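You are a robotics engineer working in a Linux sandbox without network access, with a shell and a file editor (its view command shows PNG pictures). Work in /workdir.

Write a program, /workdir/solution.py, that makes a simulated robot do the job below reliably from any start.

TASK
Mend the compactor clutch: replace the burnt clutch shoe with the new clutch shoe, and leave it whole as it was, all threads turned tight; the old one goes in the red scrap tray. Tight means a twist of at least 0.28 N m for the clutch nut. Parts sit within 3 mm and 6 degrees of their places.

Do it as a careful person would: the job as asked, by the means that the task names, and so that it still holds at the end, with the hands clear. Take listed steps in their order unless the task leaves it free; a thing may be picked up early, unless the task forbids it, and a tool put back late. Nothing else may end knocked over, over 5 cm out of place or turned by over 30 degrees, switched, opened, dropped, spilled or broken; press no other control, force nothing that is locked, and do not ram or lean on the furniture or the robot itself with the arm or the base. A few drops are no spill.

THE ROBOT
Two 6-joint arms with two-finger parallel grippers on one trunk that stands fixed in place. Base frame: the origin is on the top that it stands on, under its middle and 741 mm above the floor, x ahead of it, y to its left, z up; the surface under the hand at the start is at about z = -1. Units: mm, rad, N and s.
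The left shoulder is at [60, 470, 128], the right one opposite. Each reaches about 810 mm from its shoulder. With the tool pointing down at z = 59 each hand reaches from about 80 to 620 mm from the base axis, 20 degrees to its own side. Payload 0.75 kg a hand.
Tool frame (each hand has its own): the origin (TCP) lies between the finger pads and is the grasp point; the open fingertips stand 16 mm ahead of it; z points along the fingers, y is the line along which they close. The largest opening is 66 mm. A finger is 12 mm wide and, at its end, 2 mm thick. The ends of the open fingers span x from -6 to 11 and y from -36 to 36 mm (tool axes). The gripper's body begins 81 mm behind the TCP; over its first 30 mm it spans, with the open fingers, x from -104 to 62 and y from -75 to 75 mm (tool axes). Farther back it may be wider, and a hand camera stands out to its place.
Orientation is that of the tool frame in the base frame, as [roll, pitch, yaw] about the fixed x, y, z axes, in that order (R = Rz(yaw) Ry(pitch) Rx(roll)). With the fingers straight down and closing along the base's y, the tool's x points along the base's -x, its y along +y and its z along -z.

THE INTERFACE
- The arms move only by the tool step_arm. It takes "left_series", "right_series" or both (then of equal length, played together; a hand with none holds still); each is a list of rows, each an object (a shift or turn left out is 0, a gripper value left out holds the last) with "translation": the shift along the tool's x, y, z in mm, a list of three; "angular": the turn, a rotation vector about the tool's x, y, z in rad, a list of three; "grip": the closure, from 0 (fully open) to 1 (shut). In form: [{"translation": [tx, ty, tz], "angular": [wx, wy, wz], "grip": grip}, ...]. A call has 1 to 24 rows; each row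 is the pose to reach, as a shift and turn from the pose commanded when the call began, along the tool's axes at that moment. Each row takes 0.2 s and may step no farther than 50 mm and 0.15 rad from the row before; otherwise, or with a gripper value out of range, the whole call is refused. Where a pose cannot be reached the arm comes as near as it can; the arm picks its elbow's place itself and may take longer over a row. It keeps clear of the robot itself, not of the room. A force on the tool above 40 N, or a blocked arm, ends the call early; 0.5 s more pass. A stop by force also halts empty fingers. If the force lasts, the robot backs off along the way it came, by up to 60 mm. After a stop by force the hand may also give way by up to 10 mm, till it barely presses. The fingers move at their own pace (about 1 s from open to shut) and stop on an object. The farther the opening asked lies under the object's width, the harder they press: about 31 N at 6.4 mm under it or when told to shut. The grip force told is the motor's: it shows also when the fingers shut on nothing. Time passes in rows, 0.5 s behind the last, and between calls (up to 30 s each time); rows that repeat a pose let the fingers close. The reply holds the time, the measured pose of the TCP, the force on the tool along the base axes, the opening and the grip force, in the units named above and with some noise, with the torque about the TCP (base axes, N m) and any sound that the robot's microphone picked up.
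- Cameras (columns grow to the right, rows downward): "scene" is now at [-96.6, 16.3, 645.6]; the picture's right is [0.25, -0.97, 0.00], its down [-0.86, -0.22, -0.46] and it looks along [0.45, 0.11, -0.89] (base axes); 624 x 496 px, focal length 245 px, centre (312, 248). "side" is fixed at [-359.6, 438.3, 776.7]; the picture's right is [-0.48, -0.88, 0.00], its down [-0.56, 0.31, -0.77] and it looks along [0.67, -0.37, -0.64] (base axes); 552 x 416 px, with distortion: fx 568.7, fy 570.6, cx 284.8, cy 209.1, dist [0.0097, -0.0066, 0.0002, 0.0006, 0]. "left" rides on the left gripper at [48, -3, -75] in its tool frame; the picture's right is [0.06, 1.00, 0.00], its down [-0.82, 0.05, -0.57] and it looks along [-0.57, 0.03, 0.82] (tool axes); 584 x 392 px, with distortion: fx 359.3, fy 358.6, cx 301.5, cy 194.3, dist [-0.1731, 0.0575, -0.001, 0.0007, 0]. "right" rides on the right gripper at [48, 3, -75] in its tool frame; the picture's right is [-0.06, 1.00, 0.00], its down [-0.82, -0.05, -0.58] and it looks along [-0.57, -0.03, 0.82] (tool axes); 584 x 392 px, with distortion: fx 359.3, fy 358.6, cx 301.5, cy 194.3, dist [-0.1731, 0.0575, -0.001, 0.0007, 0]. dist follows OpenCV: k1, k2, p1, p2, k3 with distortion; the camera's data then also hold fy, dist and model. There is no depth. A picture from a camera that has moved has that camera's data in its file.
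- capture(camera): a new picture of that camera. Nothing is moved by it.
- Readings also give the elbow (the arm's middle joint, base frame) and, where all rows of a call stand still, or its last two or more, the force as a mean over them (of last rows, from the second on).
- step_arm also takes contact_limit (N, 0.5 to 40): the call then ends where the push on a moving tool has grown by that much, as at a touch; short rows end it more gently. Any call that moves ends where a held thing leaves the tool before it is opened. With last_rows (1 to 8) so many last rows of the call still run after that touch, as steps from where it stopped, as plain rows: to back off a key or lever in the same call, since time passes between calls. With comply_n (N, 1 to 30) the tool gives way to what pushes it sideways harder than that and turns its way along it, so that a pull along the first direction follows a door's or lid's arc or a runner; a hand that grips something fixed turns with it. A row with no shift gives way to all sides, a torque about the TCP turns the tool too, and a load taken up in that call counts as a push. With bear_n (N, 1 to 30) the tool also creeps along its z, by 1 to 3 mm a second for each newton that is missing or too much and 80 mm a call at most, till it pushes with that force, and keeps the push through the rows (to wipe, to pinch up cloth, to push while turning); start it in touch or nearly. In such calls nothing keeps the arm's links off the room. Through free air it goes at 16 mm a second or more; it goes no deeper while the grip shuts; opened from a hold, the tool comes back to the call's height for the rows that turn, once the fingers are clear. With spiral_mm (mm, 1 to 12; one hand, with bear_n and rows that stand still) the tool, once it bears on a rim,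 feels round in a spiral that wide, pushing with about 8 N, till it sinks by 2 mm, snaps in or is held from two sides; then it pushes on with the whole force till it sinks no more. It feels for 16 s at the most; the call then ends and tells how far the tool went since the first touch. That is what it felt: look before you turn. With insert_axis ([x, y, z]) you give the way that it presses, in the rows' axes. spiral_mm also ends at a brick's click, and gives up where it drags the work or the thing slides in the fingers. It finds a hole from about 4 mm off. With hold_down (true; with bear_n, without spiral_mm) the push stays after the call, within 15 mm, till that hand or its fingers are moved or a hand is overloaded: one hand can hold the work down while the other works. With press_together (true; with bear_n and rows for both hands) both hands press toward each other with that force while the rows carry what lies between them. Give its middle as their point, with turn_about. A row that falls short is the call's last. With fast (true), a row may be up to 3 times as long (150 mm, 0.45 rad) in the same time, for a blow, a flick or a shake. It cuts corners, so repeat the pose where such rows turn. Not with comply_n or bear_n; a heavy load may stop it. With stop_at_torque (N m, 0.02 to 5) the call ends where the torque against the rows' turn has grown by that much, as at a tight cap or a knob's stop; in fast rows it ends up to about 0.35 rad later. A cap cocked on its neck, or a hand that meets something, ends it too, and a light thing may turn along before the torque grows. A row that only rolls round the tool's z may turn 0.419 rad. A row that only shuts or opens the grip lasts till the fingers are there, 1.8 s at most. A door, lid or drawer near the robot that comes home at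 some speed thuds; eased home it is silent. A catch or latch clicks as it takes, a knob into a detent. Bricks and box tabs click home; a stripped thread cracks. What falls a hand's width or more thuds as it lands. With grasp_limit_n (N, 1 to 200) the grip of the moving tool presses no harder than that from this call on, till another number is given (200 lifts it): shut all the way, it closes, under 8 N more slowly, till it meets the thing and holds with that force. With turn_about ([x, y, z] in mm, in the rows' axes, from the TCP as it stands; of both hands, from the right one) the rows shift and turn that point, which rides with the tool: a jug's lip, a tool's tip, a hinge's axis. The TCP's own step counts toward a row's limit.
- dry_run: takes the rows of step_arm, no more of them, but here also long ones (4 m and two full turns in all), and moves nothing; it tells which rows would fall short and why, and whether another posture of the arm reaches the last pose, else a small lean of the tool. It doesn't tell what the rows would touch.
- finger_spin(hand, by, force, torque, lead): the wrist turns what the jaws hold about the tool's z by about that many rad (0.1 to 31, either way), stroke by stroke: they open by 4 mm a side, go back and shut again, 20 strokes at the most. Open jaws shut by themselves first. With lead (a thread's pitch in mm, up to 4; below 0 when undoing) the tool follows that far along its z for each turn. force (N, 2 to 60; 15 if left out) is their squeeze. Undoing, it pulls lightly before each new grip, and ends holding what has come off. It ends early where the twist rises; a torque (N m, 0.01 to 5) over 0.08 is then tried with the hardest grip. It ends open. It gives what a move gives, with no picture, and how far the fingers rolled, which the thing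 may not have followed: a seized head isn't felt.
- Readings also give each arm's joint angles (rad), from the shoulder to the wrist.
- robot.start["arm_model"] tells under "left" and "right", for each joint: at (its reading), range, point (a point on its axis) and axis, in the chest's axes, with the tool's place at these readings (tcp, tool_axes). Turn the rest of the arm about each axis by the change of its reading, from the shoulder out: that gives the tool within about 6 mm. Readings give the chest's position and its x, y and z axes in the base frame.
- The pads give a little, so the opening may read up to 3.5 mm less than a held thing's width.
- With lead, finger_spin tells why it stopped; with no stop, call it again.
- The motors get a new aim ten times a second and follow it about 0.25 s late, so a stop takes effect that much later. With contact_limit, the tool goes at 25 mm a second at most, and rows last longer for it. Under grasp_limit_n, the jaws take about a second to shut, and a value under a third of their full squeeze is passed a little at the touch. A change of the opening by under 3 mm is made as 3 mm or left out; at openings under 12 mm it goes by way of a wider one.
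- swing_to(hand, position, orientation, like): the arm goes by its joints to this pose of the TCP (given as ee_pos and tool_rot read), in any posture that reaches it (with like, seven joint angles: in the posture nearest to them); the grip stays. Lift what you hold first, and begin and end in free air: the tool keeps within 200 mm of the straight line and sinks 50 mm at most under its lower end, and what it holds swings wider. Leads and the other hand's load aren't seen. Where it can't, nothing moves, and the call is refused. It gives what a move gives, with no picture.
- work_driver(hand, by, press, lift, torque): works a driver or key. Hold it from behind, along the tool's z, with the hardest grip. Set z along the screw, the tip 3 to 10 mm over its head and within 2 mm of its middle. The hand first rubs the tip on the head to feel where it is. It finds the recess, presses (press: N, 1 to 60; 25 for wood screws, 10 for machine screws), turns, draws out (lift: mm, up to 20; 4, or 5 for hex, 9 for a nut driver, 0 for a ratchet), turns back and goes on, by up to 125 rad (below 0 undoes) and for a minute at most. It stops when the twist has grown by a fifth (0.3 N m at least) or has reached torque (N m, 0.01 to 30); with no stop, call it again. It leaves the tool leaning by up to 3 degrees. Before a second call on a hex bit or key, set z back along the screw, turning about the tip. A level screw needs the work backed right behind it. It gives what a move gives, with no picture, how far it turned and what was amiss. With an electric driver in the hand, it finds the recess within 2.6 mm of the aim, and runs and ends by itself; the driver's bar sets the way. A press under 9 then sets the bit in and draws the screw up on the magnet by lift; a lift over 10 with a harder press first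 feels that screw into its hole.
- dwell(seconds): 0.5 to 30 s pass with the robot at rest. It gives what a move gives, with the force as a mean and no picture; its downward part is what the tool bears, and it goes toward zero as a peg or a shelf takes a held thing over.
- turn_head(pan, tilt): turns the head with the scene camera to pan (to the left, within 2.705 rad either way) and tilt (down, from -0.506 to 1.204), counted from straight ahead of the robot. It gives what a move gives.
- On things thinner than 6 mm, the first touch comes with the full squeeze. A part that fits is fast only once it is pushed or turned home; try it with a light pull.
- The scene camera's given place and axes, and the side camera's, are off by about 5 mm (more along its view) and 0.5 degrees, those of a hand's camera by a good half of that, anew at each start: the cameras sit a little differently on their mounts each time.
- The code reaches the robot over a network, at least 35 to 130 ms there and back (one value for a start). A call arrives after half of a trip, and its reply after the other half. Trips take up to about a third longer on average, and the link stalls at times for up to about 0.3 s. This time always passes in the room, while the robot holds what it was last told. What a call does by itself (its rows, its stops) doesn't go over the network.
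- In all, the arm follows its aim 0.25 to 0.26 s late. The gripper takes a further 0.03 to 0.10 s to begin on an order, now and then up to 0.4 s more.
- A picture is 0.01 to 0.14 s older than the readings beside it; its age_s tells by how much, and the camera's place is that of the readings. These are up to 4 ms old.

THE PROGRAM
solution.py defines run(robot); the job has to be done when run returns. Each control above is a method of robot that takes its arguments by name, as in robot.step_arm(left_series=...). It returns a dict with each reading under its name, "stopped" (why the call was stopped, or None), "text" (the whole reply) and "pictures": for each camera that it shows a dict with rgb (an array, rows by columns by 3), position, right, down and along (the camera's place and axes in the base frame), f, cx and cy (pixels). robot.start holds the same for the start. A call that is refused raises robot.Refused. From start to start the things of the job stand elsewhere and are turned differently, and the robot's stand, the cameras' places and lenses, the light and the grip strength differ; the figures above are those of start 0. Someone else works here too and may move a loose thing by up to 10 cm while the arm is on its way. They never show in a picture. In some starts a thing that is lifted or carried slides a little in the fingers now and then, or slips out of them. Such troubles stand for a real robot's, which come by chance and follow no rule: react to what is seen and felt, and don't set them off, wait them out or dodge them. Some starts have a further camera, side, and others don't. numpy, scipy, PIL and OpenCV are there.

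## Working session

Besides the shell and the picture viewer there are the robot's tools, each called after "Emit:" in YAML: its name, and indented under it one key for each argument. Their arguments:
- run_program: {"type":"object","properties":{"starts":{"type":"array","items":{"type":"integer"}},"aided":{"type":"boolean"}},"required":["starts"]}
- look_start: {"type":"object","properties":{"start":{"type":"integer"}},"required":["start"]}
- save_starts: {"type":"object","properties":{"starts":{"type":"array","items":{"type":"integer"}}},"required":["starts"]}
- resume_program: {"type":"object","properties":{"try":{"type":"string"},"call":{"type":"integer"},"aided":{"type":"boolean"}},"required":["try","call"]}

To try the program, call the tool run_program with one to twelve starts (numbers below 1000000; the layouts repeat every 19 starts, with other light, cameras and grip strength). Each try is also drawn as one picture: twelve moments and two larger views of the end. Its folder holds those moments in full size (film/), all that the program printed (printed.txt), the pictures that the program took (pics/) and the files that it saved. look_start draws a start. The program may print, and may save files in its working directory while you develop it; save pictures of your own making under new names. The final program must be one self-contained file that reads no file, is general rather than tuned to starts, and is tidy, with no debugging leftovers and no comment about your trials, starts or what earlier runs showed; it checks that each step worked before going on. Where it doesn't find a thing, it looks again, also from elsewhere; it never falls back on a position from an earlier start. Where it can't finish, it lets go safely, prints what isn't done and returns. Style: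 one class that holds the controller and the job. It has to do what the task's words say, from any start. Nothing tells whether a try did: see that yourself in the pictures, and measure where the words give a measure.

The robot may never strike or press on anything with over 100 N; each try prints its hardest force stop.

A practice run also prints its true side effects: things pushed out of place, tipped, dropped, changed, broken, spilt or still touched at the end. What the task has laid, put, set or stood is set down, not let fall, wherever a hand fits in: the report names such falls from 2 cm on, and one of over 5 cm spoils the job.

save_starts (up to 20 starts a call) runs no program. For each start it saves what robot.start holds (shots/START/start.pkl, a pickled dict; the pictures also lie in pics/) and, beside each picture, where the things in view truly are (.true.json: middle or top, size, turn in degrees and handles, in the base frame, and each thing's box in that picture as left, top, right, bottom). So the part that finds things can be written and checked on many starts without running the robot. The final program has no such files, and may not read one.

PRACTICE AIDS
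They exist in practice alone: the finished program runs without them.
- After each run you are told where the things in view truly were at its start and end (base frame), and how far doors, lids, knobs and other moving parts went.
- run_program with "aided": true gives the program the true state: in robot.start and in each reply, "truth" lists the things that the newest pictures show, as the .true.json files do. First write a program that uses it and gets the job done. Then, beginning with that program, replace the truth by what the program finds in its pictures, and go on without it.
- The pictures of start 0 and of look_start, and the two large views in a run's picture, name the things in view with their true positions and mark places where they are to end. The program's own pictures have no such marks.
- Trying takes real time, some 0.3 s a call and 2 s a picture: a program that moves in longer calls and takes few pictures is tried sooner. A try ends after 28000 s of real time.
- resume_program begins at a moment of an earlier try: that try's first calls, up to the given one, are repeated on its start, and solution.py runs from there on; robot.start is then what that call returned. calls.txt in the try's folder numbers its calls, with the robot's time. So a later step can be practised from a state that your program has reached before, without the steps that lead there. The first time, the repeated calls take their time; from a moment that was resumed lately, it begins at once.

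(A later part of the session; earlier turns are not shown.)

```bash
cd /workdir && cat src/d_ctrl.py
```

```text
class Trouble(Exception):
    """A step did not work."""


class Lost(Trouble):
    """A step did not work, and trying it again would not help."""


class ClutchJob:
    """The controller of the two arms, and the job."""

    def __init__(self, robot):
        self.robot = robot
        self.reading = robot.start
        self.arms = [self.new_arm(name) for name in ("left", "right")]
        self.arm = None                             # the one that is at work
        self.stack = list(stack_parts())
        self.nut = self.stack[0]
        self.fresh, self.burnt = new_shoe("new shoe"), new_shoe("burnt shoe")
        self.sound = [new_shoe("sound shoe") for _ in range(2)]
        self.parts = self.stack + self.sound + [self.fresh, self.burnt]
        self.stand = stand_model()
        self.clutch = self.clutch_guess = self.tray = self.first_overview = None
        self.threaded = True                        # whether the nut is on its thread
        self.sightings = []
        self.eyes = []                              # where the last few looks were taken from
        self.scene_shift = np.zeros(3)              # from the scene camera's frame to that of the arms
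        self.ground = np.zeros(PLAN.shape[:2])      # heights of all that is no part of the job

    def new_arm(self, name):
        """An arm's model, with all its joints turned back to zero, and its state."""
        start = self.robot.start
        model = start["arm_model"][name]
        joints = [0, 1, 3, 4, 5, 6]
        chest = np.array(start["chest position"])
        axes = np.array(model["axis"])[joints]
        tool = pose(np.array(model["tcp"]) + chest)
        tool[:3, :3] = Rotation.from_matrix(np.array(model["tool_axes"]).T).as_matrix()
        arm = SimpleNamespace(
            name=name, points=np.array(model["point"])[joints] + chest, home=tool,
            axes=axes / np.linalg.norm(axes, axis=1, keepdims=True), joints=joints,
            zero=np.array(model["at"])[joints], limits=np.array(model["range"])[joints],
            offset=np.zeros(6), lag=np.c_[np.zeros(6), FRICTION],
            lag_doubt=np.array([np.diag([6e-3, f / 5]) ** 2 for f in FRICTION]), mount_fit=None,
            holding=None, held=None, grip=None, calibrated=False)
        arm.limits = arm.limits - arm.zero[:, None]
        arm.shoulder = arm.points[1]
        self.read_arm(arm)
        arm.aim = forward(arm, arm.q)[0]
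        arm.mount = arm.read_mount = inverse(arm.aim) @ camera_pose(start["pictures"][name])
        return arm

    # ------------------------------------------------------------ readings

    def call(self, control, **arguments):
        """Use a control that moves or waits, and take in its readings."""
        try:
            self.reading = getattr(self.robot, control)(**arguments)
        except self.robot.Refused as refusal:
            raise Trouble(f"{control} was refused: {refusal}")
        for arm in self.arms:
            self.read_arm(arm)
        return self.reading

    def read_arm(self, arm):
        T = pose(self.reading[f"{arm.name}_ee_pos"])
        T[:3, :3] = Rotation.from_euler("xyz", self.reading[f"{arm.name}_tool_rot"]).as_matrix()
        q = np.array(self.reading[f"{arm.name}_joint angles"])[arm.joints] - arm.zero
        exact = backward(arm, T, q)
        arm.q = exact if exact is not None and np.abs(exact - q).max() < 4 * TICK else q
        arm.roll = -(arm.axes[5] @ arm.home[:3, 2]) * (arm.q[5] + arm.zero[5])   # anticlockwise from above
        arm.gap = self.reading[f"{arm.name}_finger_gap"]
        arm.twist = self.reading[f"{arm.name}_torque"][2]
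        arm.force = np.array(self.reading[f"{arm.name}_contact_force"])

    def tool(self, arm):
        """Where the tool truly is."""
        return forward(arm, arm.q + arm.offset)[0]

    def bearing(self, arm, place):
        """The direction from the arm's shoulder to a place."""
        return np.arctan2(place[1] - arm.shoulder[1], place[0] - arm.shoulder[0])

    def tool_yaw(self, arm, T):
        """The tool's yaw, counted so that the wrist need not pass its stop."""
        bearing = self.bearing(arm, apply(T, WRIST))
        return bearing + wrap(yaw_of(T) + np.pi - bearing)

    # ------------------------------------------------------------ motion

    def joints_for(self, arm, goal, near):
        """The joint readings at which the tool is truly at the goal, or None if out of reach."""
        q = backward(arm, goal, near + arm.offset)
        if q is None:
            return None
        q -= arm.offset
        allowed = np.clip(q, arm.limits[:, 0] + 0.04, arm.limits[:, 1] - 0.04)
        return allowed if np.abs(allowed - q).max() < 0.1 and q[2] + arm.zero[2] > 0.33 else None

    def way(self, arm, start, goal, step):
        """Poses along the straight line to the goal."""
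        ends = [(T[:3, 3], self.tool_yaw(arm, T)) for T in (start, goal)]
        leans = [turn_of(T @ inverse(downward(*end))) for T, end in zip((start, goal), ends)]
        shift, turn, lean = ends[1][0] - ends[0][0], ends[1][1] - ends[0][1], leans[1] - leans[0]
        angle = abs(turn) + np.linalg.norm(lean)
        count = int(np.ceil(max(np.linalg.norm(shift) / step, angle / min(0.1, step / 100), 1e-6)))
        return [pose(ends[0][0] + shift * s, leans[0] + lean * s) @ downward((0, 0, 0), ends[0][1] + turn * s)
                for s in np.arange(1, count + 1) / count]

    def follow(self, arm, poses, free=True):
        """Lead the tool through true poses. Each joint is aimed ahead by the lag that its friction causes."""
        q, side, aims = arm.q, np.zeros(6), []
        for goal in poses:
            joints = self.joints_for(arm, goal, q)
            if joints is None and goal is poses[-1]:
                raise Trouble(f"the {arm.name} arm cannot reach {np.round(goal[:3, 3])}")
            if joints is None:
                continue
            before, q = q, joints
            if len(poses) == 1:
                side = np.sign(q - before) * (np.abs(q - before) > 0.55 * TICK)
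            else:
                side = np.clip(side + (q - before) / (0.7 * TICK), -1, 1)
            aims.append(q - arm.lag[:, 0] + arm.lag[:, 1] * side)
        start = arm.q
        for first in range(0, len(aims), 22):
            self.send(arm, [forward(arm, aim)[0] for aim in aims[first:first + 22]])
        if np.linalg.norm(arm.force + UP * self.weight(arm)) < (9 if free else 5.5):
            self.learn_lag(arm, start, side, aims[-1], np.abs(q - before))

    def send(self, arm, aims):
        """Command poses as they are, one a row."""
        rows, last = [], arm.aim
        for aim in aims:
            step = twist_of(inverse(last) @ aim)
            count = int(max(np.linalg.norm(step[:3]) / 48, np.linalg.norm(step[3:]) / 0.14)) + 1
            rows += [between(last, aim, (k + 1) / count) for k in range(count)]
            last = aim
        for first in range(0, len(rows), 23):
            batch = rows[first:first + 23]
            twists = [twist_of(inverse(arm.aim) @ T) for T in batch + batch[-1:]]
            series = [{"translation": t[:3].tolist(), "angular": t[3:].tolist()} for t in twists]
            self.step(arm, series, batch[-1])

    def step(self, arm, series, aim, **options):
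        """Play rows that end at the given aim, and check that they ran and that the load is still held."""
        arm.aim = aim
        reply = self.call("step_arm", **{f"{arm.name}_series": series}, **options)
        stopped = reply["stopped"] or ("it fell short" if "short by" in reply["text"] else None)
        if stopped:
            arm.aim = forward(arm, arm.q)[0]
        part = arm.holding
        if part:
            part.pose = self.tool(arm) @ arm.held
            if arm.gap < arm.grip.hold.width / 2 - 2 or "left the tool" in (stopped or ""):
                self.set_load(arm, None)
                raise Trouble(f"the {part.name} slipped from the fingers")
        if stopped and "torque grew" not in stopped:
            raise Trouble(f"the {arm.name} arm stopped: {stopped}")

    def learn_lag(self, arm, start, side, aim, pace):
        """Update each joint's sag and friction from where it came to rest (a Kalman filter)."""
        moved = arm.q - start
        side = np.where(np.abs(side) > 0.99, side, np.sign(moved) * (np.abs(moved) > 1.5 * TICK))
        arm.lag_doubt[:, 0, 0] += (4e-3 * np.abs(moved).max()) ** 2 + (0.35 * JITTER) ** 2
        arm.lag_doubt[:, 1, 1] += 1e-4 ** 2
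        for j in np.flatnonzero(side):
            row = np.array([1.0, -side[j]])
            doubt = arm.lag_doubt[j]
            gain = doubt @ row / (row @ doubt @ row + JITTER[j] ** 2 + (0.08 * pace[j]) ** 2)
            arm.lag[j] += gain * (arm.q[j] - aim[j] - row @ arm.lag[j])
            arm.lag_doubt[j] = doubt - np.outer(gain, row @ doubt)
        arm.lag[:, 1] = np.clip(arm.lag[:, 1], 0.4 * FRICTION, 2.5 * FRICTION)

    def glide(self, arm, poses):
        """Follow poses through free air, easing in at the end."""
        before = ([self.tool(arm)] + poses)[-2]
        self.follow(arm, poses[:-1] + [between(before, poses[-1], share) for share in (0.65, 0.9, 1.0)])

    def move(self, arm, goal, step=8.0):
        self.glide(arm, self.way(arm, self.tool(arm), goal, step))

    def miss(self, arm, goal):
        """How far the tool is off the goal; its height and its turn count less."""
        T = self.tool(arm)
        return np.linalg.norm(np.r_[(goal[:3, 3] - T[:3, 3]) * [1, 1, 0.5], 40 * turn_of(goal @ inverse(T))])

    def settle(self, arm, goal, enough=0.55):
        for _ in range(7):
            if self.miss(arm, goal) < enough:
                return
            if np.linalg.norm(arm.force + UP * self.weight(arm)) > 16:
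                raise Trouble(f"something is in the way of the {arm.name} hand")
            self.follow(arm, [goal])
            enough *= 1.07

    def lean(self, arm, goal, step=2.5):
        """Aim at a true pose with no allowance for friction, so that the arm pulls towards it like a spring."""
        q = self.joints_for(arm, goal, arm.q)
        if q is None:
            raise Trouble(f"the {arm.name} arm cannot reach {np.round(goal[:3, 3])}")
        aim = forward(arm, q - arm.lag[:, 0])[0]
        count = int(np.linalg.norm(aim[:3, 3] - arm.aim[:3, 3]) / step) + 1
        self.send(arm, [between(arm.aim, aim, (k + 1) / count) for k in range(count)])

    def roll(self, arm, angle, rise=0.0, step=0.4, **options):
        """Turn the wrist alone, clockwise as seen from above."""
        count = int(abs(angle) / step) + 1
        shares = [(k + 1) / count for k in range(count)] + [1.0]
        series = [{"translation": [0, 0, -rise * s], "angular": [0, 0, angle * s]} for s in shares]
        self.step(arm, series, arm.aim @ pose((0, 0, -rise), (0, 0, angle)), **options)

    def set_fingers(self, arm, opening):
        row = {"grip": float(np.clip(1 - opening / OPEN, 0, 1))}
        self.step(arm, [row] * 3, arm.aim)

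    def weight(self, arm):
        return arm.holding.weight if arm.holding else 0.0

    def set_load(self, arm, part):
        """Note what the hand holds, and allow for the sag under its weight."""
        sag = GIVE * forward(arm, arm.q)[1][2] * ((part.weight if part else 0) - self.weight(arm))
        arm.lag[:, 0] -= sag
        arm.lag_doubt[:, 0, 0] += (0.3 * sag) ** 2
        arm.holding, arm.held = part, inverse(self.tool(arm)) @ part.pose if part else None

    # ------------------------------------------------------------ keeping clear

    @property
    def table(self):
        return 0.0 if self.clutch is None else self.clutch[2, 3]

    @property
    def ready_arms(self):
        return [arm for arm in self.arms if arm.calibrated]

    def solids(self, without=None):
        """The camera's mast, the stand and the parts as upright cylinders."""
        solids = [(0, 0, 50, 0, 50), (*MAST[:2], 40, 0, 600)]
        if self.clutch is not None:
            solids += moved_solids(self.clutch, self.stand.solids)
        for part in self.parts:
            if part is not without and part.pose is not None:
                solids += moved_solids(part.pose, part.model.solids)
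        return np.array(solids, float)

    def surface(self, places, solids, margin=0.0):
        """The level of the topmost known thing at or within a margin of each place."""
        heights = np.zeros(places.shape[:-1])
        if self.clutch is not None:
            heights[within(self.clutch, PLATE_HALF + margin, places)] = PLATE_TOP
        if self.tray is not None:
            heights[within(self.tray, TRAY_HALF + margin, places)] = TRAY_RIM
            heights[within(self.tray, TRAY_HALF - 3 - margin, places)] = TRAY_FLOOR
        offsets = places[..., None, :2] - solids[:, :2]
        covered = (offsets ** 2).sum(-1) < (solids[:, 2] + margin) ** 2
        return np.maximum(heights + self.table, np.where(covered, solids[:, 4], -np.inf).max(-1, initial=-np.inf))

    def headroom(self, points, solids, floor, margin=11):
        """How far the points are above all things; the bare table counts as being floor high."""
        cells = np.clip(np.round((points[:, :2] - PLAN[0, 0]) / CELL), 0, np.array(PLAN.shape[1::-1]) - 1).astype(int)
        heights = np.maximum(self.surface(points, solids, margin) - self.table, self.ground[cells[:, 1], cells[:, 0]])
        return (points[:, 2] - self.table - np.where(heights > max(floor, TRAY_FLOOR + 1), heights, floor)).min()

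    def strain(self, arm, T):
        """How awkward a tool pose is for the arm; infinite if it is out of reach."""
        wrist = apply(T, WRIST)
        stretch, bearing = np.linalg.norm(wrist - arm.shoulder), self.bearing(arm, wrist)
        if not 200 < stretch < 598 or apart(wrist, arm.shoulder) < 140:
            return np.inf
        droop = np.arccos(stretch / (2 * LIMB)) - np.arcsin((wrist - arm.shoulder)[2] / stretch)
        forearm = (heading(bearing) * np.cos(droop) - UP * np.sin(droop)) @ T[:3, :3]
        bend, turn = np.arccos(forearm[2]), wrap(yaw_of(T) + np.pi - bearing)
        roll = abs(turn + wrap(np.arctan2(-forearm[1], -forearm[0]) - turn))
        if max(roll, abs(turn)) > ROLL or not 0.4 < bend < 2.24 or T[:3, 2] @ heading(bearing) > 0.55:
            return np.inf
        past_mast = excess(-np.sign(arm.shoulder[1]) * T[1, 3]) * excess(200 - T[0, 3])
        return excess(stretch - 565) / 10 + excess(260 - stretch) / 30 + 0.3 * roll + past_mast / 3000

    def travel(self, arm, goal):
        """Go to a true pose on the lowest way that is clear of everything."""
        self.use(arm)
        points, solids = hand_points(arm.gap), self.solids(arm.holding)
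        if arm.holding:
            edges = arm.holding.model.points[::3]
            points = np.vstack([points, apply(arm.held, np.vstack([edges, edges * [1, 1, 0], np.zeros(3)]))])
        way = [self.tool(arm)] + self.way(arm, self.tool(arm), goal, 22)
        way = skirting(skirting(way, arm.shoulder, 220), MAST, 170)
        needed = [T[2, 3] + (18 if arm.holding else 13) - self.headroom(apply(T, points), solids, 20) for T in way]
        levels = np.maximum(maximum_filter(needed, 3), [T[2, 3] for T in way])
        levels = np.minimum(np.maximum.accumulate(levels), np.maximum.accumulate(levels[::-1])[::-1])
        over = [raised(T, min(level - T[2, 3], 200)) for T, level in zip(way, levels)]
        if levels[0] > way[0][2, 3] + 3:
            straight = downward(over[0][:3, 3], self.tool_yaw(arm, over[0]))
            self.move(arm, min(over[0], straight, key=lambda T: self.joints_for(arm, T, arm.q) is None))
        self.glide(arm, over[1:])
        if levels[-1] > goal[2, 3] + 1:
            self.move(arm, goal)

    def use(self, arm):
        """Make this arm, or none, the one at work; an idle arm waits aside."""
        if self.arm and self.arm is not arm:
            self.withdraw(self.arm)
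        self.arm = arm

    def withdraw(self, arm):
        self.travel(arm, downward((300, 0.95 * arm.shoulder[1], 300), 0))
        self.arm = None
```

```bash
cd /workdir && cat src/e_look.py
```

```text
    # ------------------------------------------------------------ looking

    def capture(self, camera):
        return view_of(self.robot.capture(camera=camera)["pictures"][camera])

    def overview(self):
        view = self.capture("scene")
        view.camera[:3, 3] += self.scene_shift
        return view

    def look(self, arm):
        """A new picture of the arm's camera, with the camera's true pose."""
        view = self.capture(arm.name)
        q = backward(arm, view.camera @ inverse(arm.read_mount), arm.q)
        view.q = q if q is not None and np.abs(q - arm.q).max() < 0.02 else arm.q
        if arm.mount_fit is None:
            self.find_mount(arm, view)
        view.camera = forward(arm, view.q + arm.offset)[0] @ arm.mount
        mask_fingers(view, arm.mount, arm.gap)
        return view

    def look_at(self, place, distances, turns=(0, 0.7, -0.7, 1.4, -1.4, 2.1, -2.1), arms=None):
        """Take a picture of a place from the best free pose that wasn't used of late, or give None."""
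        options, solids = [], self.solids()
        screens = solids[apart(solids, place) > solids[:, 2] + 1]
        for arm, turn, lean, distance in product(arms or self.ready_arms, turns, (0, 0.3, 0.55), distances):
            T = downward(place, self.bearing(arm, place) + turn) @ pose(turn=(0, -lean, 0))
            T = T @ pose(-apply(arm.mount, UP * distance))
            if T[0, 3] > -60 and self.headroom(apply(T, hand_points(OPEN)), solids, 0) > 10:
                eye = (T @ arm.mount)[:3, 3]
                cost = 4 * lean + 6 * distance / distances[0] + 5 * hidden(place + grid(20, 20), eye, screens).mean()
                cost += 3 * (arm is not self.arm) + 4 * any(apart(eye, old) < 0.3 * distance for old in self.eyes)
                options.append((self.strain(arm, T) + cost, arm, T))
        cost, arm, T = min(options, key=lambda option: option[0], default=(np.inf, None, None))
        if cost == np.inf:
            return None
        self.eyes = self.eyes[-2:] + [(T @ arm.mount)[:3, 3]]
        try:
            self.travel(arm, T)
        except Trouble:
            return None
        if arm.gap < OPEN - 4:
            self.set_fingers(arm, OPEN)
        return self.look(arm)

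    def best_fit(self, view, model, guesses, spread, reaches=(7, 5, 3, 2), pivot=(0, 0, 0)):
        """The best of the fits from several guesses (poses in the camera's frame); the first is the likeliest."""
        fits = [fit_edges(view, model, guess, spread, reaches, pivot) for guess in guesses]
        return max(fits, key=lambda fit: fit.count * fit.support * (LIKELIER if fit is fits[0] else 1))

    # ------------------------------------------------------------ calibration

    def find_mount(self, arm, view):
        """Measure how the camera sits on the hand from the outlines of the fingers."""
        fingers = finger_edges(arm.gap)
        guesses = scan_edges(view, fingers, inverse(arm.read_mount), grid(9, 0.75, np.arange(-8, 8.1, 2)))
        fit = self.best_fit(view, fingers, guesses, [3] * 3 + [0.007] * 3, (9, 6, 4, 3, 2))
        if fit.support > 0.7:
            arm.mount_fit, arm.mount = fit, inverse(fit.seen)

    def sight_clutch(self, arm, view, radius):
        """Find the whole clutch in a picture, within a radius of where it is thought to be."""
        model, shifts = stack_model(), grid(radius, max(1.0, radius / 24), np.arange(-3, 4) * radius / 12)
        guesses = scan_edges(view, model, inverse(view.camera) @ self.clutch, shifts)
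        if not self.sightings:
            guesses = [guesses[0] @ upright((0, 0, 0), yaw) for yaw in np.radians(np.arange(0, 180, 6))]
        spread = [4] * 3 + [0.06 if radius > 20 else 0.02] * 3
        fit = self.best_fit(view, model, guesses, spread, (9, 7, 5, 3, 2, 2), UP * 80)
        if fit.support < 0.65 or fit.count < 100 or arm.mount_fit is None:
            return False
        if not self.sightings:
            self.clutch_guess = upright(self.clutch[:3, 3], yaw_of(view.camera @ fit.seen))
        doubt = fit.doubt + np.diag([0.3] * 3 + [0.0015] * 3) ** 2
        self.sightings.append(SimpleNamespace(arm=arm, q=view.q, seen=fit.seen,
                                              weight=np.linalg.inv(np.linalg.cholesky(doubt))))
        return True

    def fit_arms(self):
        """Fit the joints' offsets, the cameras' mounts and the clutch's place to all sightings of it."""
        arms = [arm for arm in self.arms if any(s.arm is arm for s in self.sightings)]
        pivot = pose(UP * 80)
        mount_floor = np.diag([0.1] * 3 + [0.001] * 3) ** 2
        mount_roots = [np.linalg.cholesky(arm.mount_fit.doubt + mount_floor) for arm in arms]

        def unpack(x):
            clutch = self.clutch_guess @ upright(x[:3] * [10, 10, 8], 0.1 * x[3])
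            blocks = x[4:].reshape(-1, 2, 6)
            mounts = [root @ block[1] for root, block in zip(mount_roots, blocks)]
            return clutch, {arm.name: (block[0] * JOINT_DOUBT, inverse(arm.mount_fit.seen @ pose(m[:3], m[3:])))
                            for arm, block, m in zip(arms, blocks, mounts)}

        def misses(x):
            clutch, state = unpack(x)
            terms = [x]
            for s in self.sightings:
                offset, mount = state[s.arm.name]
                found = forward(s.arm, s.q + offset)[0] @ mount @ s.seen
                terms.append(s.weight @ twist_of(inverse(clutch @ pivot) @ found @ pivot))
            return np.concatenate(terms)

        result = least_squares(misses, np.zeros(4 + 12 * len(arms)), loss="soft_l1", f_scale=2.5, max_nfev=15)
        clutch, state = unpack(result.x)
        self.place_clutch(clutch)
        for arm in arms:
            arm.offset, arm.mount = state[arm.name]

    def place_clutch(self, T):
        self.clutch = T
        for part in self.stack:
            part.pose = T @ part.seat

    def calibrate(self, arm):
        """Look at the whole clutch from several sides, and learn the arm's errors from that."""
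        count = 0
        for turn, distance in ((0, 290), (0, 210), (-0.6, 200), (-1.3, 200), (1.3, 200), (0.6, 200)):
            view = self.look_at(apply(self.clutch, UP * 85), [distance if count else 290], [turn], [arm])
            if view and self.sight_clutch(arm, view, (55, 14, 10, 6)[min(count, 3)]):
                self.fit_arms()
                count += 1
        arm.calibrated = count > 0

    # ------------------------------------------------------------ finding things

    def survey(self):
        """Get the arms out of the way, find the clutch, calibrate on it and map the table."""
        for arm in self.arms:
            self.withdraw(arm)
        for pan in (0.0, 0.4, -0.4):
            self.call("turn_head", pan=pan, tilt=1.1)
            view = self.overview()
            kinds = kinds_at(view, 93)
            score = (share_around(kinds.red, 19, 31) * share_around(kinds.dark, 36, 50)
                     * share_around(~kinds.red, 40, 70) ** 3 * share_around(kinds.bare, 100, 130))
            for cell in peaks(score, 15, 0.02, 2):
                self.place_clutch(upright((*PLAN[cell], 0)))
                near, far = sorted(self.arms, key=lambda arm: apart(arm.shoulder, PLAN[cell]))
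                self.calibrate(near)
                if near.calibrated:
                    self.calibrate(far)
                    self.scene_shift = self.clutch[:3, 3] - [*PLAN[cell], 0]
                    view.camera[:3, 3] += self.scene_shift
                    return self.map_table(view)
                self.withdraw(near)
        raise Trouble("the clutch was not found")

    def map_table(self, view):
        """Find the tray and the new shoe, and note how high all else may be."""
        self.find_tray(view)
        guesses = self.spot_new_shoe(view)
        self.fresh.pose = upright(guesses[0]) if guesses else None
        patches = cv2.connectedComponents(cv2.medianBlur(np.uint8(kinds_at(view, self.table).bare), 5))[1]
        other = patches != np.bincount(patches[patches > 0]).argmax()
        heights = relief(self.unexplained(view, other, 24), view.camera[:3, 3] - UP * self.table)
        self.ground = np.maximum(maximum_filter(heights, 5), maximum_filter(heights, 15) - 70)
        for guess in guesses:                       # these places are always to count as changed
            pixel = project(view, apply(inverse(view.camera), guess))
            cv2.circle(view.smooth, pixel.astype(int).tolist(), 16, (0, 0, 0), -1)
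        self.first_overview = view

    def unexplained(self, view, mask, margin, without=None):
        """The cells of a mask that show nothing of the job's things, within a margin."""
        cells, solids, rest = np.c_[PLAN[mask], np.full(mask.sum(), self.table)], self.solids(without)[2:], mask.copy()
        known = self.surface(cells, solids, margin + 4) > self.table
        rest[mask] = ~(known | hidden(cells, view.camera[:3, 3], solids + [0, 0, margin - 4, 0, 0]))
        return rest

    def strays(self, part, change):
        """Places where the table has changed and no other part is."""
        changed, shown = colours_at(change, PLAN, self.table)
        changed = self.unexplained(change, shown & (changed > 0.5) & (self.ground < 100), 8, part)
        cells = peaks(share_around(changed, 0, part.radius + 4), int(9 + part.radius / CELL), 0.15, 8)
        places, eye = [np.r_[PLAN[cell], self.table] for cell in cells], change.camera[:3, 3]
        return [place + (eye - place) * part.height / 2 / (eye - place)[2] for place in places]

    def spot_new_shoe(self, view):
        """Places where something small and yellow lies on the bare table."""
        kinds = kinds_at(view, self.table + 15)
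        score = share_around(kinds.yellow, 0, 30) * share_around(kinds.bare, 48, 64) ** 2
        return [np.r_[PLAN[cell], self.table] for cell in peaks(score, 15, 0.015, 3)]

    def find_tray(self, view):
        """Lay the tray's outline over as much red and as little bare table as can be."""
        kinds = kinds_at(view, self.table + 0.65 * TRAY_RIM)
        evidence = np.float32(kinds.red) - kinds.bare
        span = np.arange(-26, 27) * CELL
        around = np.dstack(np.meshgrid(span, span))
        yaws = np.radians(np.arange(0, 180, 5))
        kernels = [np.float32(within(upright((0, 0, 0), yaw), TRAY_HALF + 6, around)) for yaw in yaws]
        scores = np.array([cv2.filter2D(evidence, -1, kernel / kernel.sum()) for kernel in kernels])
        turn, *cell = np.unravel_index(scores.argmax(), scores.shape)
        if scores.max() > 0.35:
            self.tray = upright((*PLAN[tuple(cell)], self.table), yaws[turn])
        return scores.max() > 0.35

    def find_burnt_shoe(self):
        """Measure the seats of the three shoes, and tell the burnt one by its dark top."""
        model = hub_model()
        top = np.array([(x, y, 20) for x in (-8, -4, 0, 4) for y in (-23, -6, 0, 6, 23)], float)
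        for turn in (0, 1.2, -1.2, 0.6, -0.6):
            view = self.look_at(apply(self.clutch, UP * 70), [215], [turn])
            if view is None:
                continue
            seen = inverse(view.camera) @ self.clutch
            guesses = [seen @ upright((0, 0, 0), yaw) for yaw in np.radians(np.arange(0, 120, 5))]
            fit = self.best_fit(view, model, guesses, [0.7] * 3 + [0.004, 0.004, 0.05])
            hub = upright((0, 0, 0), yaw_of(inverse(seen) @ fit.seen))
            seats = [hub @ shoe_seat(number) for number in range(3)]
            lights = []
            for seat in seats:
                points = apply(self.clutch @ seat, top)
                colours, shown = colours_at(view, points, points[0, 2])
                shown &= ~hidden(points, view.camera[:3, 3], self.solids() + [0, 0, 2, 0, 0])
                lights.append(np.median(colours[shown, :2]) if shown.sum() > 3 else np.nan)
            order = np.argsort(lights)
            if fit.support > 0.6 and lights[order[0]] < 0.75 * lights[order[1]]:
                for shoe, number in zip([self.burnt] + self.sound, order):
                    shoe.seat, shoe.pose = seats[number], self.clutch @ seats[number]
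                self.fresh.seat = self.burnt.seat
                return
        raise Trouble("the burnt shoe could not be told from the others")

    def measure(self, view, part, guesses, spread):
        """Fit the part to a picture, beginning at guesses of its pose. From a grade of 1 on it is seen."""
        screens = self.solids(part)
        model = varied(part.model, screens=screens[apart(screens, guesses[0][:3, 3]) < 150])
        guesses = [inverse(view.camera) @ T for T in guesses]
        wide = part.radius > 25 and (guesses[0][2, 3] < 125 or min(spread[3:]) > 0.1)
        reaches = (13, 9, 6, 4, 3, 2) if wide else (7, 5, 3, 2)
        fit = self.best_fit(view, model, guesses, spread, reaches, UP * 0.75 * part.height)
        fit.pose = view.camera @ fit.seen
        fit.grade = fit.support / part.clearness if fit.count >= 30 else 0.0
        return fit

    def refit(self, view, part, radius, tilts, rigour=0.85, levels=(0,)):
        """Measure a part that is close to where it is thought to be. Tells whether it is there."""
        shifts = grid(radius, 0.7, levels) @ part.pose[:3, :3]
        found = scan_edges(view, part.model, inverse(view.camera) @ part.pose, shifts)
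        guesses = [part.pose] + [view.camera @ T for T in found]
        if len(part.yaws) > 1:
            guesses += [T @ upright((0, 0, 0), turn) for T in guesses[:2] for turn in (part.yaws[1], -part.yaws[1])]
        fit = self.measure(view, part, guesses, [2, 2, 1.5, *tilts, 0.1])
        if fit.grade >= rigour:
            part.pose = fit.pose
        return fit.grade >= rigour

    def spot(self, view, part, centre, radius, tumbled):
        """The likeliest poses of the part, on the table or on something, about a centre."""
        pixel = np.linalg.norm(view.camera[:3, 3] - centre) / view.focus[0]
        blur = max(EDGE_BLUR, 0.05 * tumbled * part.radius / pixel)
        field = edge_field(view, blur)
        places, solids = grid(radius, 1.5 * blur * pixel) + centre, self.solids(part)
        solids = solids[apart(solids, centre) < radius + 60]
        levels = [np.c_[places[:, :2], self.surface(places, things)] for things in (solids, solids[:0])]
        places, poses = np.unique(np.vstack(levels), axis=0), stances(part, tumbled)
        scores = np.array([edge_scores(view, field, part.model, inverse(view.camera) @ pose(centre) @ T,
                                       (places - centre) @ T[:3, :3]) for T in poses])
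        best = {(scores[:, k].argmax(), k) for k in best_places(places, scores.max(0), 7, 3)}
        best |= {(number, scores[number].argmax()) for number in np.argsort(-scores.max(1))[:20 * tumbled]}
        return [pose(places[k]) @ poses[number] for number, k in best if scores[number, k] > 0.15]

    def search(self, view, part, centre, radius, change=None):
        """The fits of a part about a centre, the best first. Seated is likelier than upright, and that than tumbled.

        A part that has gone astray is sought in every stance, and preferably where the overview has changed.
        """
        trials = [(T, [3, 3, 1.5, 0.015, 0.015, 0.1], LIKELIER) for T in self.spot(view, part, centre, radius, False)]
        if change:
            trials += [(T, [8, 8, 8, 0.2, 0.2, 0.2], 1) for T in self.spot(view, part, centre, radius, True)]
        fits = [varied(self.measure(view, part, [T], spread), odds=odds) for T, spread, odds in trials]
        for fit in fits if change else []:
            points = apply(fit.pose, part.model.points)
            changed = sample(change.smooth, project(change, apply(inverse(change.camera), points)))
            if np.mean(changed + hidden(points, change.camera[:3, 3], self.solids(part)[2:])) < 0.3:
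                fit.grade *= 0.75
        if part.seat is not None and apart((self.clutch @ part.seat)[:3, 3], centre) < radius:
            guesses = [self.clutch @ part.seat @ upright(UP * height, yaw)
                       for height in np.arange(0, part.entry - part.seat[2, 3] + 2, 3)
                       for yaw in ([0] if part.is_shoe else part.yaws)]
            fits.append(varied(self.measure(view, part, guesses, [0.8, 0.8, 2, 0.02, 0.02, 0.1]), odds=LIKELIER ** 2))
        return sorted((fit for fit in fits if self.credible(view, part, fit)),
                      key=lambda fit: (fit.grade < 1, -fit.count * fit.grade * fit.odds))

    def credible(self, view, part, fit):
        """Whether a fit is to no lookalike, rests on something, and shows enough of the part and not just its edge."""
        middle, points = middle_of(part, fit.pose), apply(fit.pose, part.model.points)
        shoes = [shoe for shoe in self.parts if shoe.is_shoe and shoe is not part and shoe.pose is not None]
        twins = [middle_of(shoe, shoe.pose) for shoe in shoes if part.is_shoe]
        twins += list(apply(self.clutch, BOLTS)) if part is self.nut else []
        if any(np.linalg.norm(twin - middle) < 15 for twin in twins):
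            return False
        doubt = 0.025 * fit.seen[2, 3]
        if points[:, 2].min() < self.table - 1.5 * doubt or self.headroom(points, self.solids(part), 1) > doubt:
            return False
        ray = middle - view.camera[:3, 3]
        return (abs(fit.pose[:3, 2] @ ray) > 0.2 * np.linalg.norm(ray)
                and fit.count > 0.35 * len(outline(view, part.model, fit.seen)[0]))

    def sight(self, part, place, change=None):
        """Look at a place from close by. Gives the part's pose if it is clearly seen there, or else None."""
        view = self.look_at(place, (135 + 1.3 * part.radius) * np.array([1, 1.25, 1.5]))
        fits = self.search(view, part, place, 45, change) if view else []
        if not fits or fits[0].grade < 1:
            return None
        found = fits[0].pose
        if part.two_faced:                          # on its edge it has likely turned the lesser way
            likely = np.diag(UP) if part.pose is None or abs(found[2, 2]) > 0.5 else part.pose[:3, :3] * [1, 1, 2]
            found = max(found, turned_over(part, found), key=lambda T: (T[:3, :3] * likely).sum())
        if part is self.fresh and found[2, 2] > 0.5 and countersunk(view, found):
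            return turned_over(part, found)
        return found

    def haunts(self, part, last):
        """Places where a stray part may be, in rounds of widening reach, each with what has changed in the overview."""
        def nearest(places):
            return sorted(places, key=lambda place: apart(place, last))

        about = self.clutch[:3, 3] + [UP * 90, *(75 * heading(angle) + UP * 30 for angle in np.arange(7) * 0.9)]
        afar = np.r_[last[:2], self.table + part.height] + grid(320, 140)
        for places, regions in (([last], []), ([], []), (about, []), ([], afar), ([], [])):
            self.use(None)
            change = difference(self.overview(), self.first_overview)
            for place in nearest([*places, *nearest(self.strays(part, change))[:3]]):
                yield place, change
            for centre in nearest(regions):
                view = self.look_at(centre, [290])
                for fit in self.search(view, part, centre, 110, change)[:2] if view else []:
                    if fit.grade > 0.8:
                        yield middle_of(part, fit.pose), change

    def find(self, part):
        """The part's pose: see that it is where it is thought to be, or else look for it till two sightings agree."""
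        last = self.clutch[:3, 3] if part.pose is None else middle_of(part, part.pose)
        last = np.r_[last[:2], min(last[2], self.surface(last[None], self.solids(part))[0] + part.height / 2)]
        found, known = self.sight(part, last), [part.pose]
        if agree(part, found, part.pose):
            return found
        for place, change in self.haunts(part, last):
            looks, allowed = 0, 2
            while looks < min(allowed, 5):
                found, looks = self.sight(part, place, change), looks + 1
                if any(agree(part, found, T) for T in known):
                    return found
                if found is not None:
                    known.append(found)
                    place, allowed = middle_of(part, found), looks + 3
        raise Lost(f"the {part.name} was not found")

    def where(self, part):
        """Whether a part is in the tray, in its seat or flat on the table clear of the clutch."""
        place = part.pose[:3, 3]
        if self.tray is not None and within(self.tray, TRAY_HALF, place):
            return TRAY if middle_of(part, part.pose)[2] < self.table + TRAY_FLOOR + 18 else None
        if tilt_of(part.pose) > ASKEW:
            return None
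        if part.seat is not None:
            miss = inverse(self.clutch @ part.seat) @ part.pose
            home = self.threaded if part is self.nut else abs(miss[2, 3]) < 2.2
            if home and apart(miss[:3, 3], np.zeros(2)) < 2.5:
                return SEAT
        return TABLE if apart(place, self.clutch[:3, 3]) > 90 + part.radius and place[2] < self.table + 7 else None

    def free_spots(self, part, arms, radius):
        """Clear places on the table that these arms reach, the best first. The best that both reach is kept for passing parts."""
        bare = cv2.medianBlur(np.uint8(kinds_at(self.overview(), self.table).bare), 3) > 0
        room = room_in(bare & (self.surface(PLAN, self.solids(part), 3) <= self.table))
        distance = apart(PLAN, self.clutch[:3, 3])
        hemmed = excess(150 - distance) + excess(150 - apart(PLAN, np.zeros(2))) + excess(-PLAN[..., 0])
        hemmed += 0.3 * (excess(110 - room_in(self.ground < 100)) + excess(PLAN[..., 0] - self.clutch[0, 3] - 40))

        def best(radius, arms):
            flaws = hemmed + excess(max(radius + 20, 56) - room)
            flaws += sum(excess(np.abs(apart(PLAN, arm.shoulder) - 395) - 130) for arm in arms)
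            merit = (room > radius + 8) / (distance + 10 * flaws + 1)
            return [np.r_[PLAN[cell], self.table] for cell in peaks(merit, 10, 0, 20)]

        for kept in best(self.burnt.radius, self.arms)[:2 - len(arms)]:
            room = np.minimum(room, apart(PLAN, kept) - 66)
        return best(radius, arms)
```

```bash
cd /workdir && cat src/f_hand.py src/g_job.py src/z_run.py
```

```text
    # ------------------------------------------------------------ handling

    def on_clutch(self, part, place):
        """Whether a pose of the part is on the shaft or the pins."""
        if part.seat is None or tilt_of(place) > 0.4:
            return False
        seat = (self.clutch @ part.seat)[:3, 3]
        return apart(seat, place[:3, 3]) < 5 and place[2, 3] > seat[2] - 15

    def depth(self, part, place):
        """How far the part has to rise from a pose till it is free."""
        return excess(self.table + part.entry - place[2, 3]) if self.on_clutch(part, place) else 0.0

    def above(self, part, place, height):
        """The part's pose at a height over a place. Deep on its pins a shoe is rocked outward, so that
        the inner finger stays clear of the shaft's end."""
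        rock = 0.1 * np.clip((10 - height) / 8, 0, 1) if part.is_shoe and self.on_clutch(part, place) else 0.0
        pivot = part.holds[0].frame[:3, 3]
        return raised(place, height) @ pose(pivot, (0, rock, 0)) @ pose(-pivot)

    def effort(self, arm, part, place, grip, solids):
        """How awkward it is to take or put the part at a place with a grip."""
        low, high = (self.above(part, place, height) @ grip.pose for height in (0, self.depth(part, place) + 18))
        strain = max(self.strain(arm, T) for T in (low, high, place @ grip.clear))
        if strain == np.inf or self.on_clutch(part, place):
            return strain
        hand = apply(low, hand_points(grip.hold.opening))
        return strain + sum(weight * excess(4 - self.headroom(hand, solids, -10, margin))
                            for weight, margin in ((0.1, 12), (0.6, 4)))

    def places(self, part, target, spot=None):
        """The poses in which the part would be at its target."""
        if target == SEAT:
            return [self.clutch @ part.seat @ upright((0, 0, 0), turn) for turn in part.turns]
        if target == TRAY:
            return [self.tray @ upright(UP * TRAY_FLOOR, turn) for turn in (0, np.pi)]
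        middle = middle_of(part, spot)
        return [upright(middle, turn) @ pose(-middle) @ spot for turn in np.arange(12) * np.pi / 6]

    def choose_spot(self, part, arms, grip):
        """A free spot for these arms, where the first can set the part down with a grip."""
        radius, solids = part.radius + 20 * np.sin(tilt_of(grip.rest)), self.solids(part)
        spots = [pose(place) @ grip.rest for place in self.free_spots(part, arms, radius)]
        efforts = [min(self.effort(arms[0], part, place, grip, solids) for place in self.places(part, TABLE, spot))
                   + 0.25 * rank for rank, spot in enumerate(spots)]
        if min(efforts, default=np.inf) == np.inf:
            raise Trouble(f"there is no room on the table for the {part.name}")
        return spots[np.argmin(efforts)]

    def plan(self, part, target, tried=()):
        """Choose an arm, a grip and where to: the target, or a spot on the table from which it goes on.

        The tool's poses that were tried before count as worse.
        """
        arms, solids = self.ready_arms, self.solids(part)

        def onward(arm, grip):
            if target == TABLE:
                return 0.0
            if tilt_of(grip.rest) > ASKEW or target == SEAT and not grip.plain:
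                return np.inf
            return min(self.effort(arm, part, place, grip, solids) for place in self.places(part, target))

        def cost(arm, grip):
            tries = sum(np.abs(twist_of(inverse(T) @ part.pose @ grip.pose) * np.repeat([1, 30], 3)).max() < 12 for T in tried)
            return (self.effort(arm, part, part.pose, grip, solids) + grip.cost + min(onward(arm, grip), 6)
                    + 1.5 * tries + apart(arm.shoulder, self.clutch[:3, 3]) / 100)

        grips = grips_on(part, part.pose, self.on_clutch(part, part.pose))
        arm, grip = min(product(arms, grips), key=lambda option: cost(*option), default=(None, None))
        if not arm or cost(arm, grip) == np.inf:
            raise Lost(f"the {part.name} is out of reach")
        if target == TABLE:
            return arm, grip, TABLE, self.choose_spot(part, [arm], grip)
        if onward(arm, grip) < 6:
            return arm, grip, target, None
        plain = [grip for grip in grips_on(part, np.eye(4)) if grip.plain]
        sequel = min(product(arms, plain), key=lambda option: onward(*option))
        if onward(*sequel) == np.inf:
            raise Lost(f"no hand can put the {part.name} {target}")
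        return arm, grip, TABLE, self.choose_spot(part, [arm, sequel[0]], grip)

    def slide(self, arm, place, end, offset=(0, 0, 0)):
        """Move the held part up or down over a place in short steps, so that it never pushes hard.

        Gives the height at which it arrived or stuck.
        """
        part = arm.holding
        height = aim = part.pose[2, 3] - place[2, 3]
        way = np.sign(end - height)
        while way * (end - height) > 1.5:
            trail, push = way * (aim - height), -way * (arm.force[2] + part.weight)
            if trail > 9 or trail > 2 and push > (12 if way > 0 else 6.5 + part.weight):
                break
            before = aim if trail > 0 else height
            aim = before + way * np.clip(way * (end - before), 1.5, 2.5 if push > 4.5 else 5 + way)
            self.follow(arm, [pose(offset) @ self.above(part, place, h) @ inverse(arm.held)
                              for h in np.linspace(before, aim, 4)[1:]], free=False)
            height = part.pose[2, 3] - place[2, 3]
        return height

    def grasp(self, arm, part):
        self.set_fingers(arm, 0)
        if not -3.5 < arm.gap - arm.grip.hold.width < 3:
            raise Trouble(f"the fingers did not close on the {part.name}")

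    def let_go(self, arm):
        """Take the push off the hand, then open it."""
        self.set_load(arm, None)
        self.lean(arm, self.tool(arm))
        self.set_fingers(arm, max(arm.grip.hold.opening, arm.gap + 6))

    def check_held(self, arm):
        """Measure how the part sits in the fingers. Tells whether it is seen there."""
        part, view = arm.holding, self.look(arm)
        pads = self.tool(arm) @ pose((0, 0, FINGERTIP - 2))
        skew = (arm.held @ arm.grip.pose)[2, 1]
        part.pose = pads @ pose(turn=(-skew, 0, 0)) @ inverse(pads) @ part.pose         # the pads set it square
        tilts = (0.1, 0.01) if part.is_shoe else (0.06, 0.06)
        seen = self.refit(view, part, 7, tilts, 0.75, np.arange(-13.5, 3.1, 1.5))
        if seen:
            arm.held = arm.mount @ inverse(view.camera) @ part.pose
        return seen

    def poised(self, part, grip, height):
        """The tool's pose at a height over where it is just clear of the part."""
        way = (part.pose @ (grip.clear - grip.pose))[:3, 3]
        return pose(way + UP * height) @ self.above(part, part.pose, 0) @ grip.pose

    def approach(self, arm, part, grip):
        self.use(arm)
        arm.grip = grip
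        self.set_fingers(arm, grip.hold.opening + (0 if self.on_clutch(part, part.pose) else 8))
        self.travel(arm, self.poised(part, grip, 3))

    def take(self, arm, part, grip):
        """Pick a part up, or draw it off the clutch."""
        self.approach(arm, part, grip)
        if not self.refit(self.look(arm), part, 6, (0.015, 0.015)) and tilt_of(part.pose) < 0.4:
            raise Trouble(f"the {part.name} is no longer where it was")
        if part is self.nut and self.on_clutch(part, part.pose):
            self.unscrew(arm)
        else:
            goal = self.above(part, part.pose, 0) @ grip.pose
            self.settle(arm, self.poised(part, grip, 0), 0.9)
            self.move(arm, goal, 3)
            self.settle(arm, goal, 1.0)
            self.grasp(arm, part)
            self.set_load(arm, part)
        self.lift(arm)

    def lift(self, arm):
        """Raise the held part till it is free."""
        part = arm.holding
        place = upright(part.pose[:3, 3], yaw_of(part.pose)) if self.on_clutch(part, part.pose) else part.pose
        free = self.depth(part, place) + 8
        for _ in range(3):
            if self.slide(arm, place, free) > free - 4:
                return
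        self.slide(arm, place, -3)
        self.let_go(arm)
        raise Trouble(f"the {part.name} does not come off")

    def put(self, arm, target, spot):
        """Carry the held part to its target, set it down or fit it, and let go."""
        part = arm.holding
        place = self.carry(arm, target, spot)
        if target == TRAY:
            if not self.find_tray(self.overview()):
                raise Trouble("the tray is not seen")
            if apart(self.tray[:3, 3], place[:3, 3]) > 8:
                place = self.carry(arm, target, spot)
        if target == SEAT and part is self.nut:
            self.start_thread(arm, place)
        elif target == SEAT:
            self.insert(arm, place)
        elif self.slide(arm, place, -20) > 7 and arm.grip.plain:
            raise Trouble(f"something is under the {part.name}")
        self.leave(arm, part, place)

    def leave(self, arm, part, place):
        """Let go and draw back. From under a part that is to topple, the lower finger goes along the table."""
        self.let_go(arm)
        T, way = self.tool(arm), (place @ (arm.grip.clear - arm.grip.pose))[:3, 3]
        if tilt_of(place) > ASKEW:
            room = apply(T, UP * FINGERTIP)[2] - self.table - TIP_ROOM
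            self.set_fingers(arm, max(arm.gap, 2 * room / (abs(T[2, 1]) + 1e-3)))
            way = heading(np.arctan2(way[1], way[0])) * (part.radius + 15)
        self.move(arm, pose(way) @ T, 4)

    def present_grip(self, arm):
        """The arm's grip, as the part sits in the fingers now."""
        tool = inverse(arm.held)
        return varied(arm.grip, pose=tool, clear=tool @ inverse(arm.grip.pose) @ arm.grip.clear)

    def carry(self, arm, target, spot):
        """Bring the held part over the handiest of its places, and give that place."""
        part, solids = arm.holding, self.solids(arm.holding)
        grip = self.present_grip(arm)
        place = min(self.places(part, target, spot), key=lambda place: self.effort(arm, part, place, grip, solids))
        hover = raised(place, self.depth(part, place) + (46 if target == TRAY else 17))
        self.travel(arm, hover @ inverse(arm.held))
        if not self.check_held(arm):
            if target == SEAT:
                raise Trouble(f"the {part.name} is not seen in the fingers")
            place = raised(place, 9)                # it may have slid down
        if not part.is_shoe and tilt_of(place) < 0.01:
            place = upright(place[:3, 3], yaw_of(part.pose))
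        return place

    def insert(self, arm, place):
        """Lower the held part over the shaft or the pins; where it sticks, try again a little to the side."""
        part = arm.holding
        height = free = self.depth(part, place)
        for offset in [np.zeros(3)] * 2 + [1.8 * heading(2.4 * k) for k in range(7)]:
            if height > free - 3:
                start = pose(offset) @ self.above(part, place, free + 4) @ inverse(arm.held)
                self.move(arm, start, 3)
                self.settle(arm, start)
            else:
                self.slide(arm, place, height + 4, offset)
            if self.slide(arm, place, -10, offset) > 2:
                self.check_held(arm)
            height = part.pose[2, 3] - place[2, 3]
            if height <= (4 if part.is_shoe else 2):
                return
        raise Trouble(f"the {part.name} does not go home")

    def bring(self, part, target):
        """Get a part to its target and see that it is there; after a mishap, find it and begin anew."""
        reason, tried = "it did not stay", []
        for _ in range(9):
            try:
                self.free_hand()
                part.pose = self.find(part)
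                if self.where(part) == target:
                    return
                arm, grip, stage, spot = self.plan(part, target, tried)
                tried.append(part.pose @ grip.pose)
                self.take(arm, part, grip)
                self.put(arm, stage, spot)
            except Lost:
                raise
            except Trouble as trouble:
                reason = trouble
        raise Trouble(f"the {part.name} is not {target}: {reason}")

    def free_hand(self):
        """Set down what the hand still carries after a mishap, or let go of what it still pinches."""
        arm = self.arm
        if arm and arm.holding:
            self.lift(arm)
            self.put(arm, TABLE, self.choose_spot(arm.holding, [arm], self.present_grip(arm)))
        elif arm and self.reading[f"{arm.name}_gripper_force"] > 5:
            self.let_go(arm)

    # ------------------------------------------------------------ the nut

    def grip_nut(self, arm, roll, pad=0.0):
        """With the open fingers about the nut or over it, take it by two flats with the wrist near a roll."""
        nut, axis = self.nut, self.clutch[:3, 3]

        def square_on(roll):
            now = self.tool_yaw(arm, self.tool(arm))
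            wanted = now + roll - arm.roll
            yaw = wanted + wrap(yaw_of(nut.pose) + np.pi / 2 - wanted, np.pi / 3)
            return yaw, now - yaw

        turn = square_on(roll)[1]
        if abs(turn) > 0.05:
            self.roll(arm, turn)
        if not self.refit(self.look(arm), nut, 1.5, (0.005, 0.005)):
            raise Trouble("the nut is not seen on its thread")
        height = max(nut.pose[2, 3], self.table + nut.seat[2, 3]) + TIP_ROOM + FINGERTIP
        goal = downward((*axis[:2], height), square_on(arm.roll)[0]) @ pose((-pad, 0, 0))
        if self.tool(arm)[2, 3] > height + 8:
            self.settle(arm, raised(goal, self.tool(arm)[2, 3] - height), 1.2)
            self.move(arm, goal, 3)
        self.settle(arm, goal, 0.8)
        self.grasp(arm, nut)

    def turn_nut(self, arm, angle, **options):
        """Turn the gripped nut clockwise, following the thread. Gives how far the hand rose beyond that."""
        before, roll = self.tool(arm), arm.roll
        self.roll(arm, angle, -angle * PITCH / (2 * np.pi), **options)
        turned = arm.roll - roll
        rise = turned * PITCH / (2 * np.pi)
        if not arm.holding:
            self.nut.pose = self.nut.pose @ upright(UP * rise, turned)
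        return self.tool(arm)[2, 3] - before[2, 3] - rise

    def comes_up(self, arm):
        """Pull lightly at the gripped nut. Tells whether it follows, being off its thread."""
        low = self.tool(arm)
        self.follow(arm, [raised(low, height) for height in (1.5, 3, 4.5)], free=False)
        return self.tool(arm)[2, 3] > low[2, 3] + 1.8

    def unscrew(self, arm):
        """Undo the nut stroke by stroke under a light pull, till the hand rises with it."""
        nut = self.nut
        for _ in range(14):
            self.grip_nut(arm, 0.55 - ROLL)
            start = self.tool(arm)
            held = inverse(start) @ nut.pose
            self.lean(arm, raised(start, 6))
            gain = self.tool(arm)[2, 3] - start[2, 3] + self.turn_nut(arm, arm.roll - ROLL)
            if nut.pose[2, 3] > self.table + SHAFT_TOP - 3.5 and (gain > 2.5 or self.comes_up(arm)):
                nut.pose, self.threaded = self.tool(arm) @ held, False
                return self.set_load(arm, nut)
            self.let_go(arm)
        raise Trouble("the nut does not come undone")

    def start_thread(self, arm, place):
        """Set the held nut on the shaft's end and turn it under a light push till it holds against a pull."""
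        nut = self.nut
        if apart(arm.held[:3, 3], np.zeros(2)) > 2 or tilt_of(arm.held) < np.pi - 0.12:
            raise Trouble("the nut sits askew in the fingers")
        for offset in [np.zeros(3)] * 2 + [heading(2.1 * k) for k in range(3)]:
            self.roll(arm, arm.roll - ROLL + 0.1)
            top = downward(place[:3, 3] + UP * self.depth(nut, place) + offset, self.tool_yaw(arm, self.tool(arm)))
            top = top @ pose(-arm.held[:3, 3])
            self.move(arm, raised(top, 3), 3)
            self.settle(arm, raised(top, 3), 0.5)
            self.follow(arm, [raised(top, height) for height in (1.5, 0, -1.5, -3, -4)], free=False)
            self.turn_nut(arm, arm.roll + ROLL, step=0.25, stop_at_torque=0.15)
            if self.reading["stopped"]:             # cocked on the thread
                self.turn_nut(arm, arm.roll - ROLL)
            if not self.comes_up(arm):
                self.threaded = True
                return
            self.move(arm, raised(top, 6), 3)
        raise Trouble("the nut does not take the thread")

    def run_down(self, arm):
        """Turn the nut down till it bears on the washer."""
        for _ in range(14):
            self.grip_nut(arm, ROLL - 0.55)
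            self.lean(arm, self.tool(arm))
            self.turn_nut(arm, arm.roll + ROLL, step=0.25, stop_at_torque=0.12)
            bears = self.reading["stopped"]
            self.let_go(arm)
            if bears and self.nut.pose[2, 3] < self.table + self.nut.seat[2, 3] + 2:
                return
        raise Trouble("the nut does not go down")

    def pull_tight(self, arm):
        """Turn the nut on in small steps till the twist is reached; take a new grip when the jaws give."""
        idle, best = [], 0.0
        for _ in range(10):
            self.roll(arm, 0.03)
            idle.append(arm.twist)
        for _ in range(4):
            self.grip_nut(arm, 0.5, pad=3.5)
            self.lean(arm, self.tool(arm))
            gap, twists = arm.gap, []
            while len(twists) < 40 and arm.gap < gap + 0.9 and best < AMPLE:
                self.turn_nut(arm, 0.03)
                twists.append(arm.twist - np.mean(idle[2:]))
                best = max(best, sum(twists[-3:]) / 3)
            self.let_go(arm)
            if best >= AMPLE:
                return
        if best < TIGHT:
            raise Trouble(f"the twist rose only to {best:.2f} N m")

    def tighten(self):
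        nut = self.nut
        for tries_left in (2, 1, 0):
            self.bring(nut, SEAT)
            try:
                arm, grip, _, _ = self.plan(nut, SEAT)
                self.approach(arm, nut, grip)
                self.run_down(arm)
                return self.pull_tight(arm)
            except Trouble:
                if not tries_left:
                    raise

    # ------------------------------------------------------------ the job

    def scrap_burnt_shoe(self):
        self.find_burnt_shoe()
        if not self.find_tray(self.overview()) and self.tray is None:
            raise Trouble("the scrap tray was not found")
        self.bring(self.burnt, TRAY)

    def steps(self):
        yield "find the clutch", self.survey
        for part in self.stack:
            yield f"take off the {part.name}", lambda part=part: self.bring(part, TABLE)
        yield "put the burnt shoe in the scrap tray", self.scrap_burnt_shoe
        for part in [self.fresh] + self.stack[:0:-1]:
            yield f"fit the {part.name}", lambda part=part: self.bring(part, SEAT)
        yield "screw the nut on and tighten it", self.tighten

    def run(self):
        steps = list(self.steps())
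        try:
            while steps:
                steps[0][1]()
                steps.pop(0)
        except Trouble as trouble:
            print(f"Stopped, as {trouble}. Not done: {'; '.join(name for name, _ in steps)}.")
        try:
            self.free_hand()
            self.use(None)
        except Trouble as trouble:
            print(f"The hand is not clear, as {trouble}.")


def run(robot):
    ClutchJob(robot).run()
```

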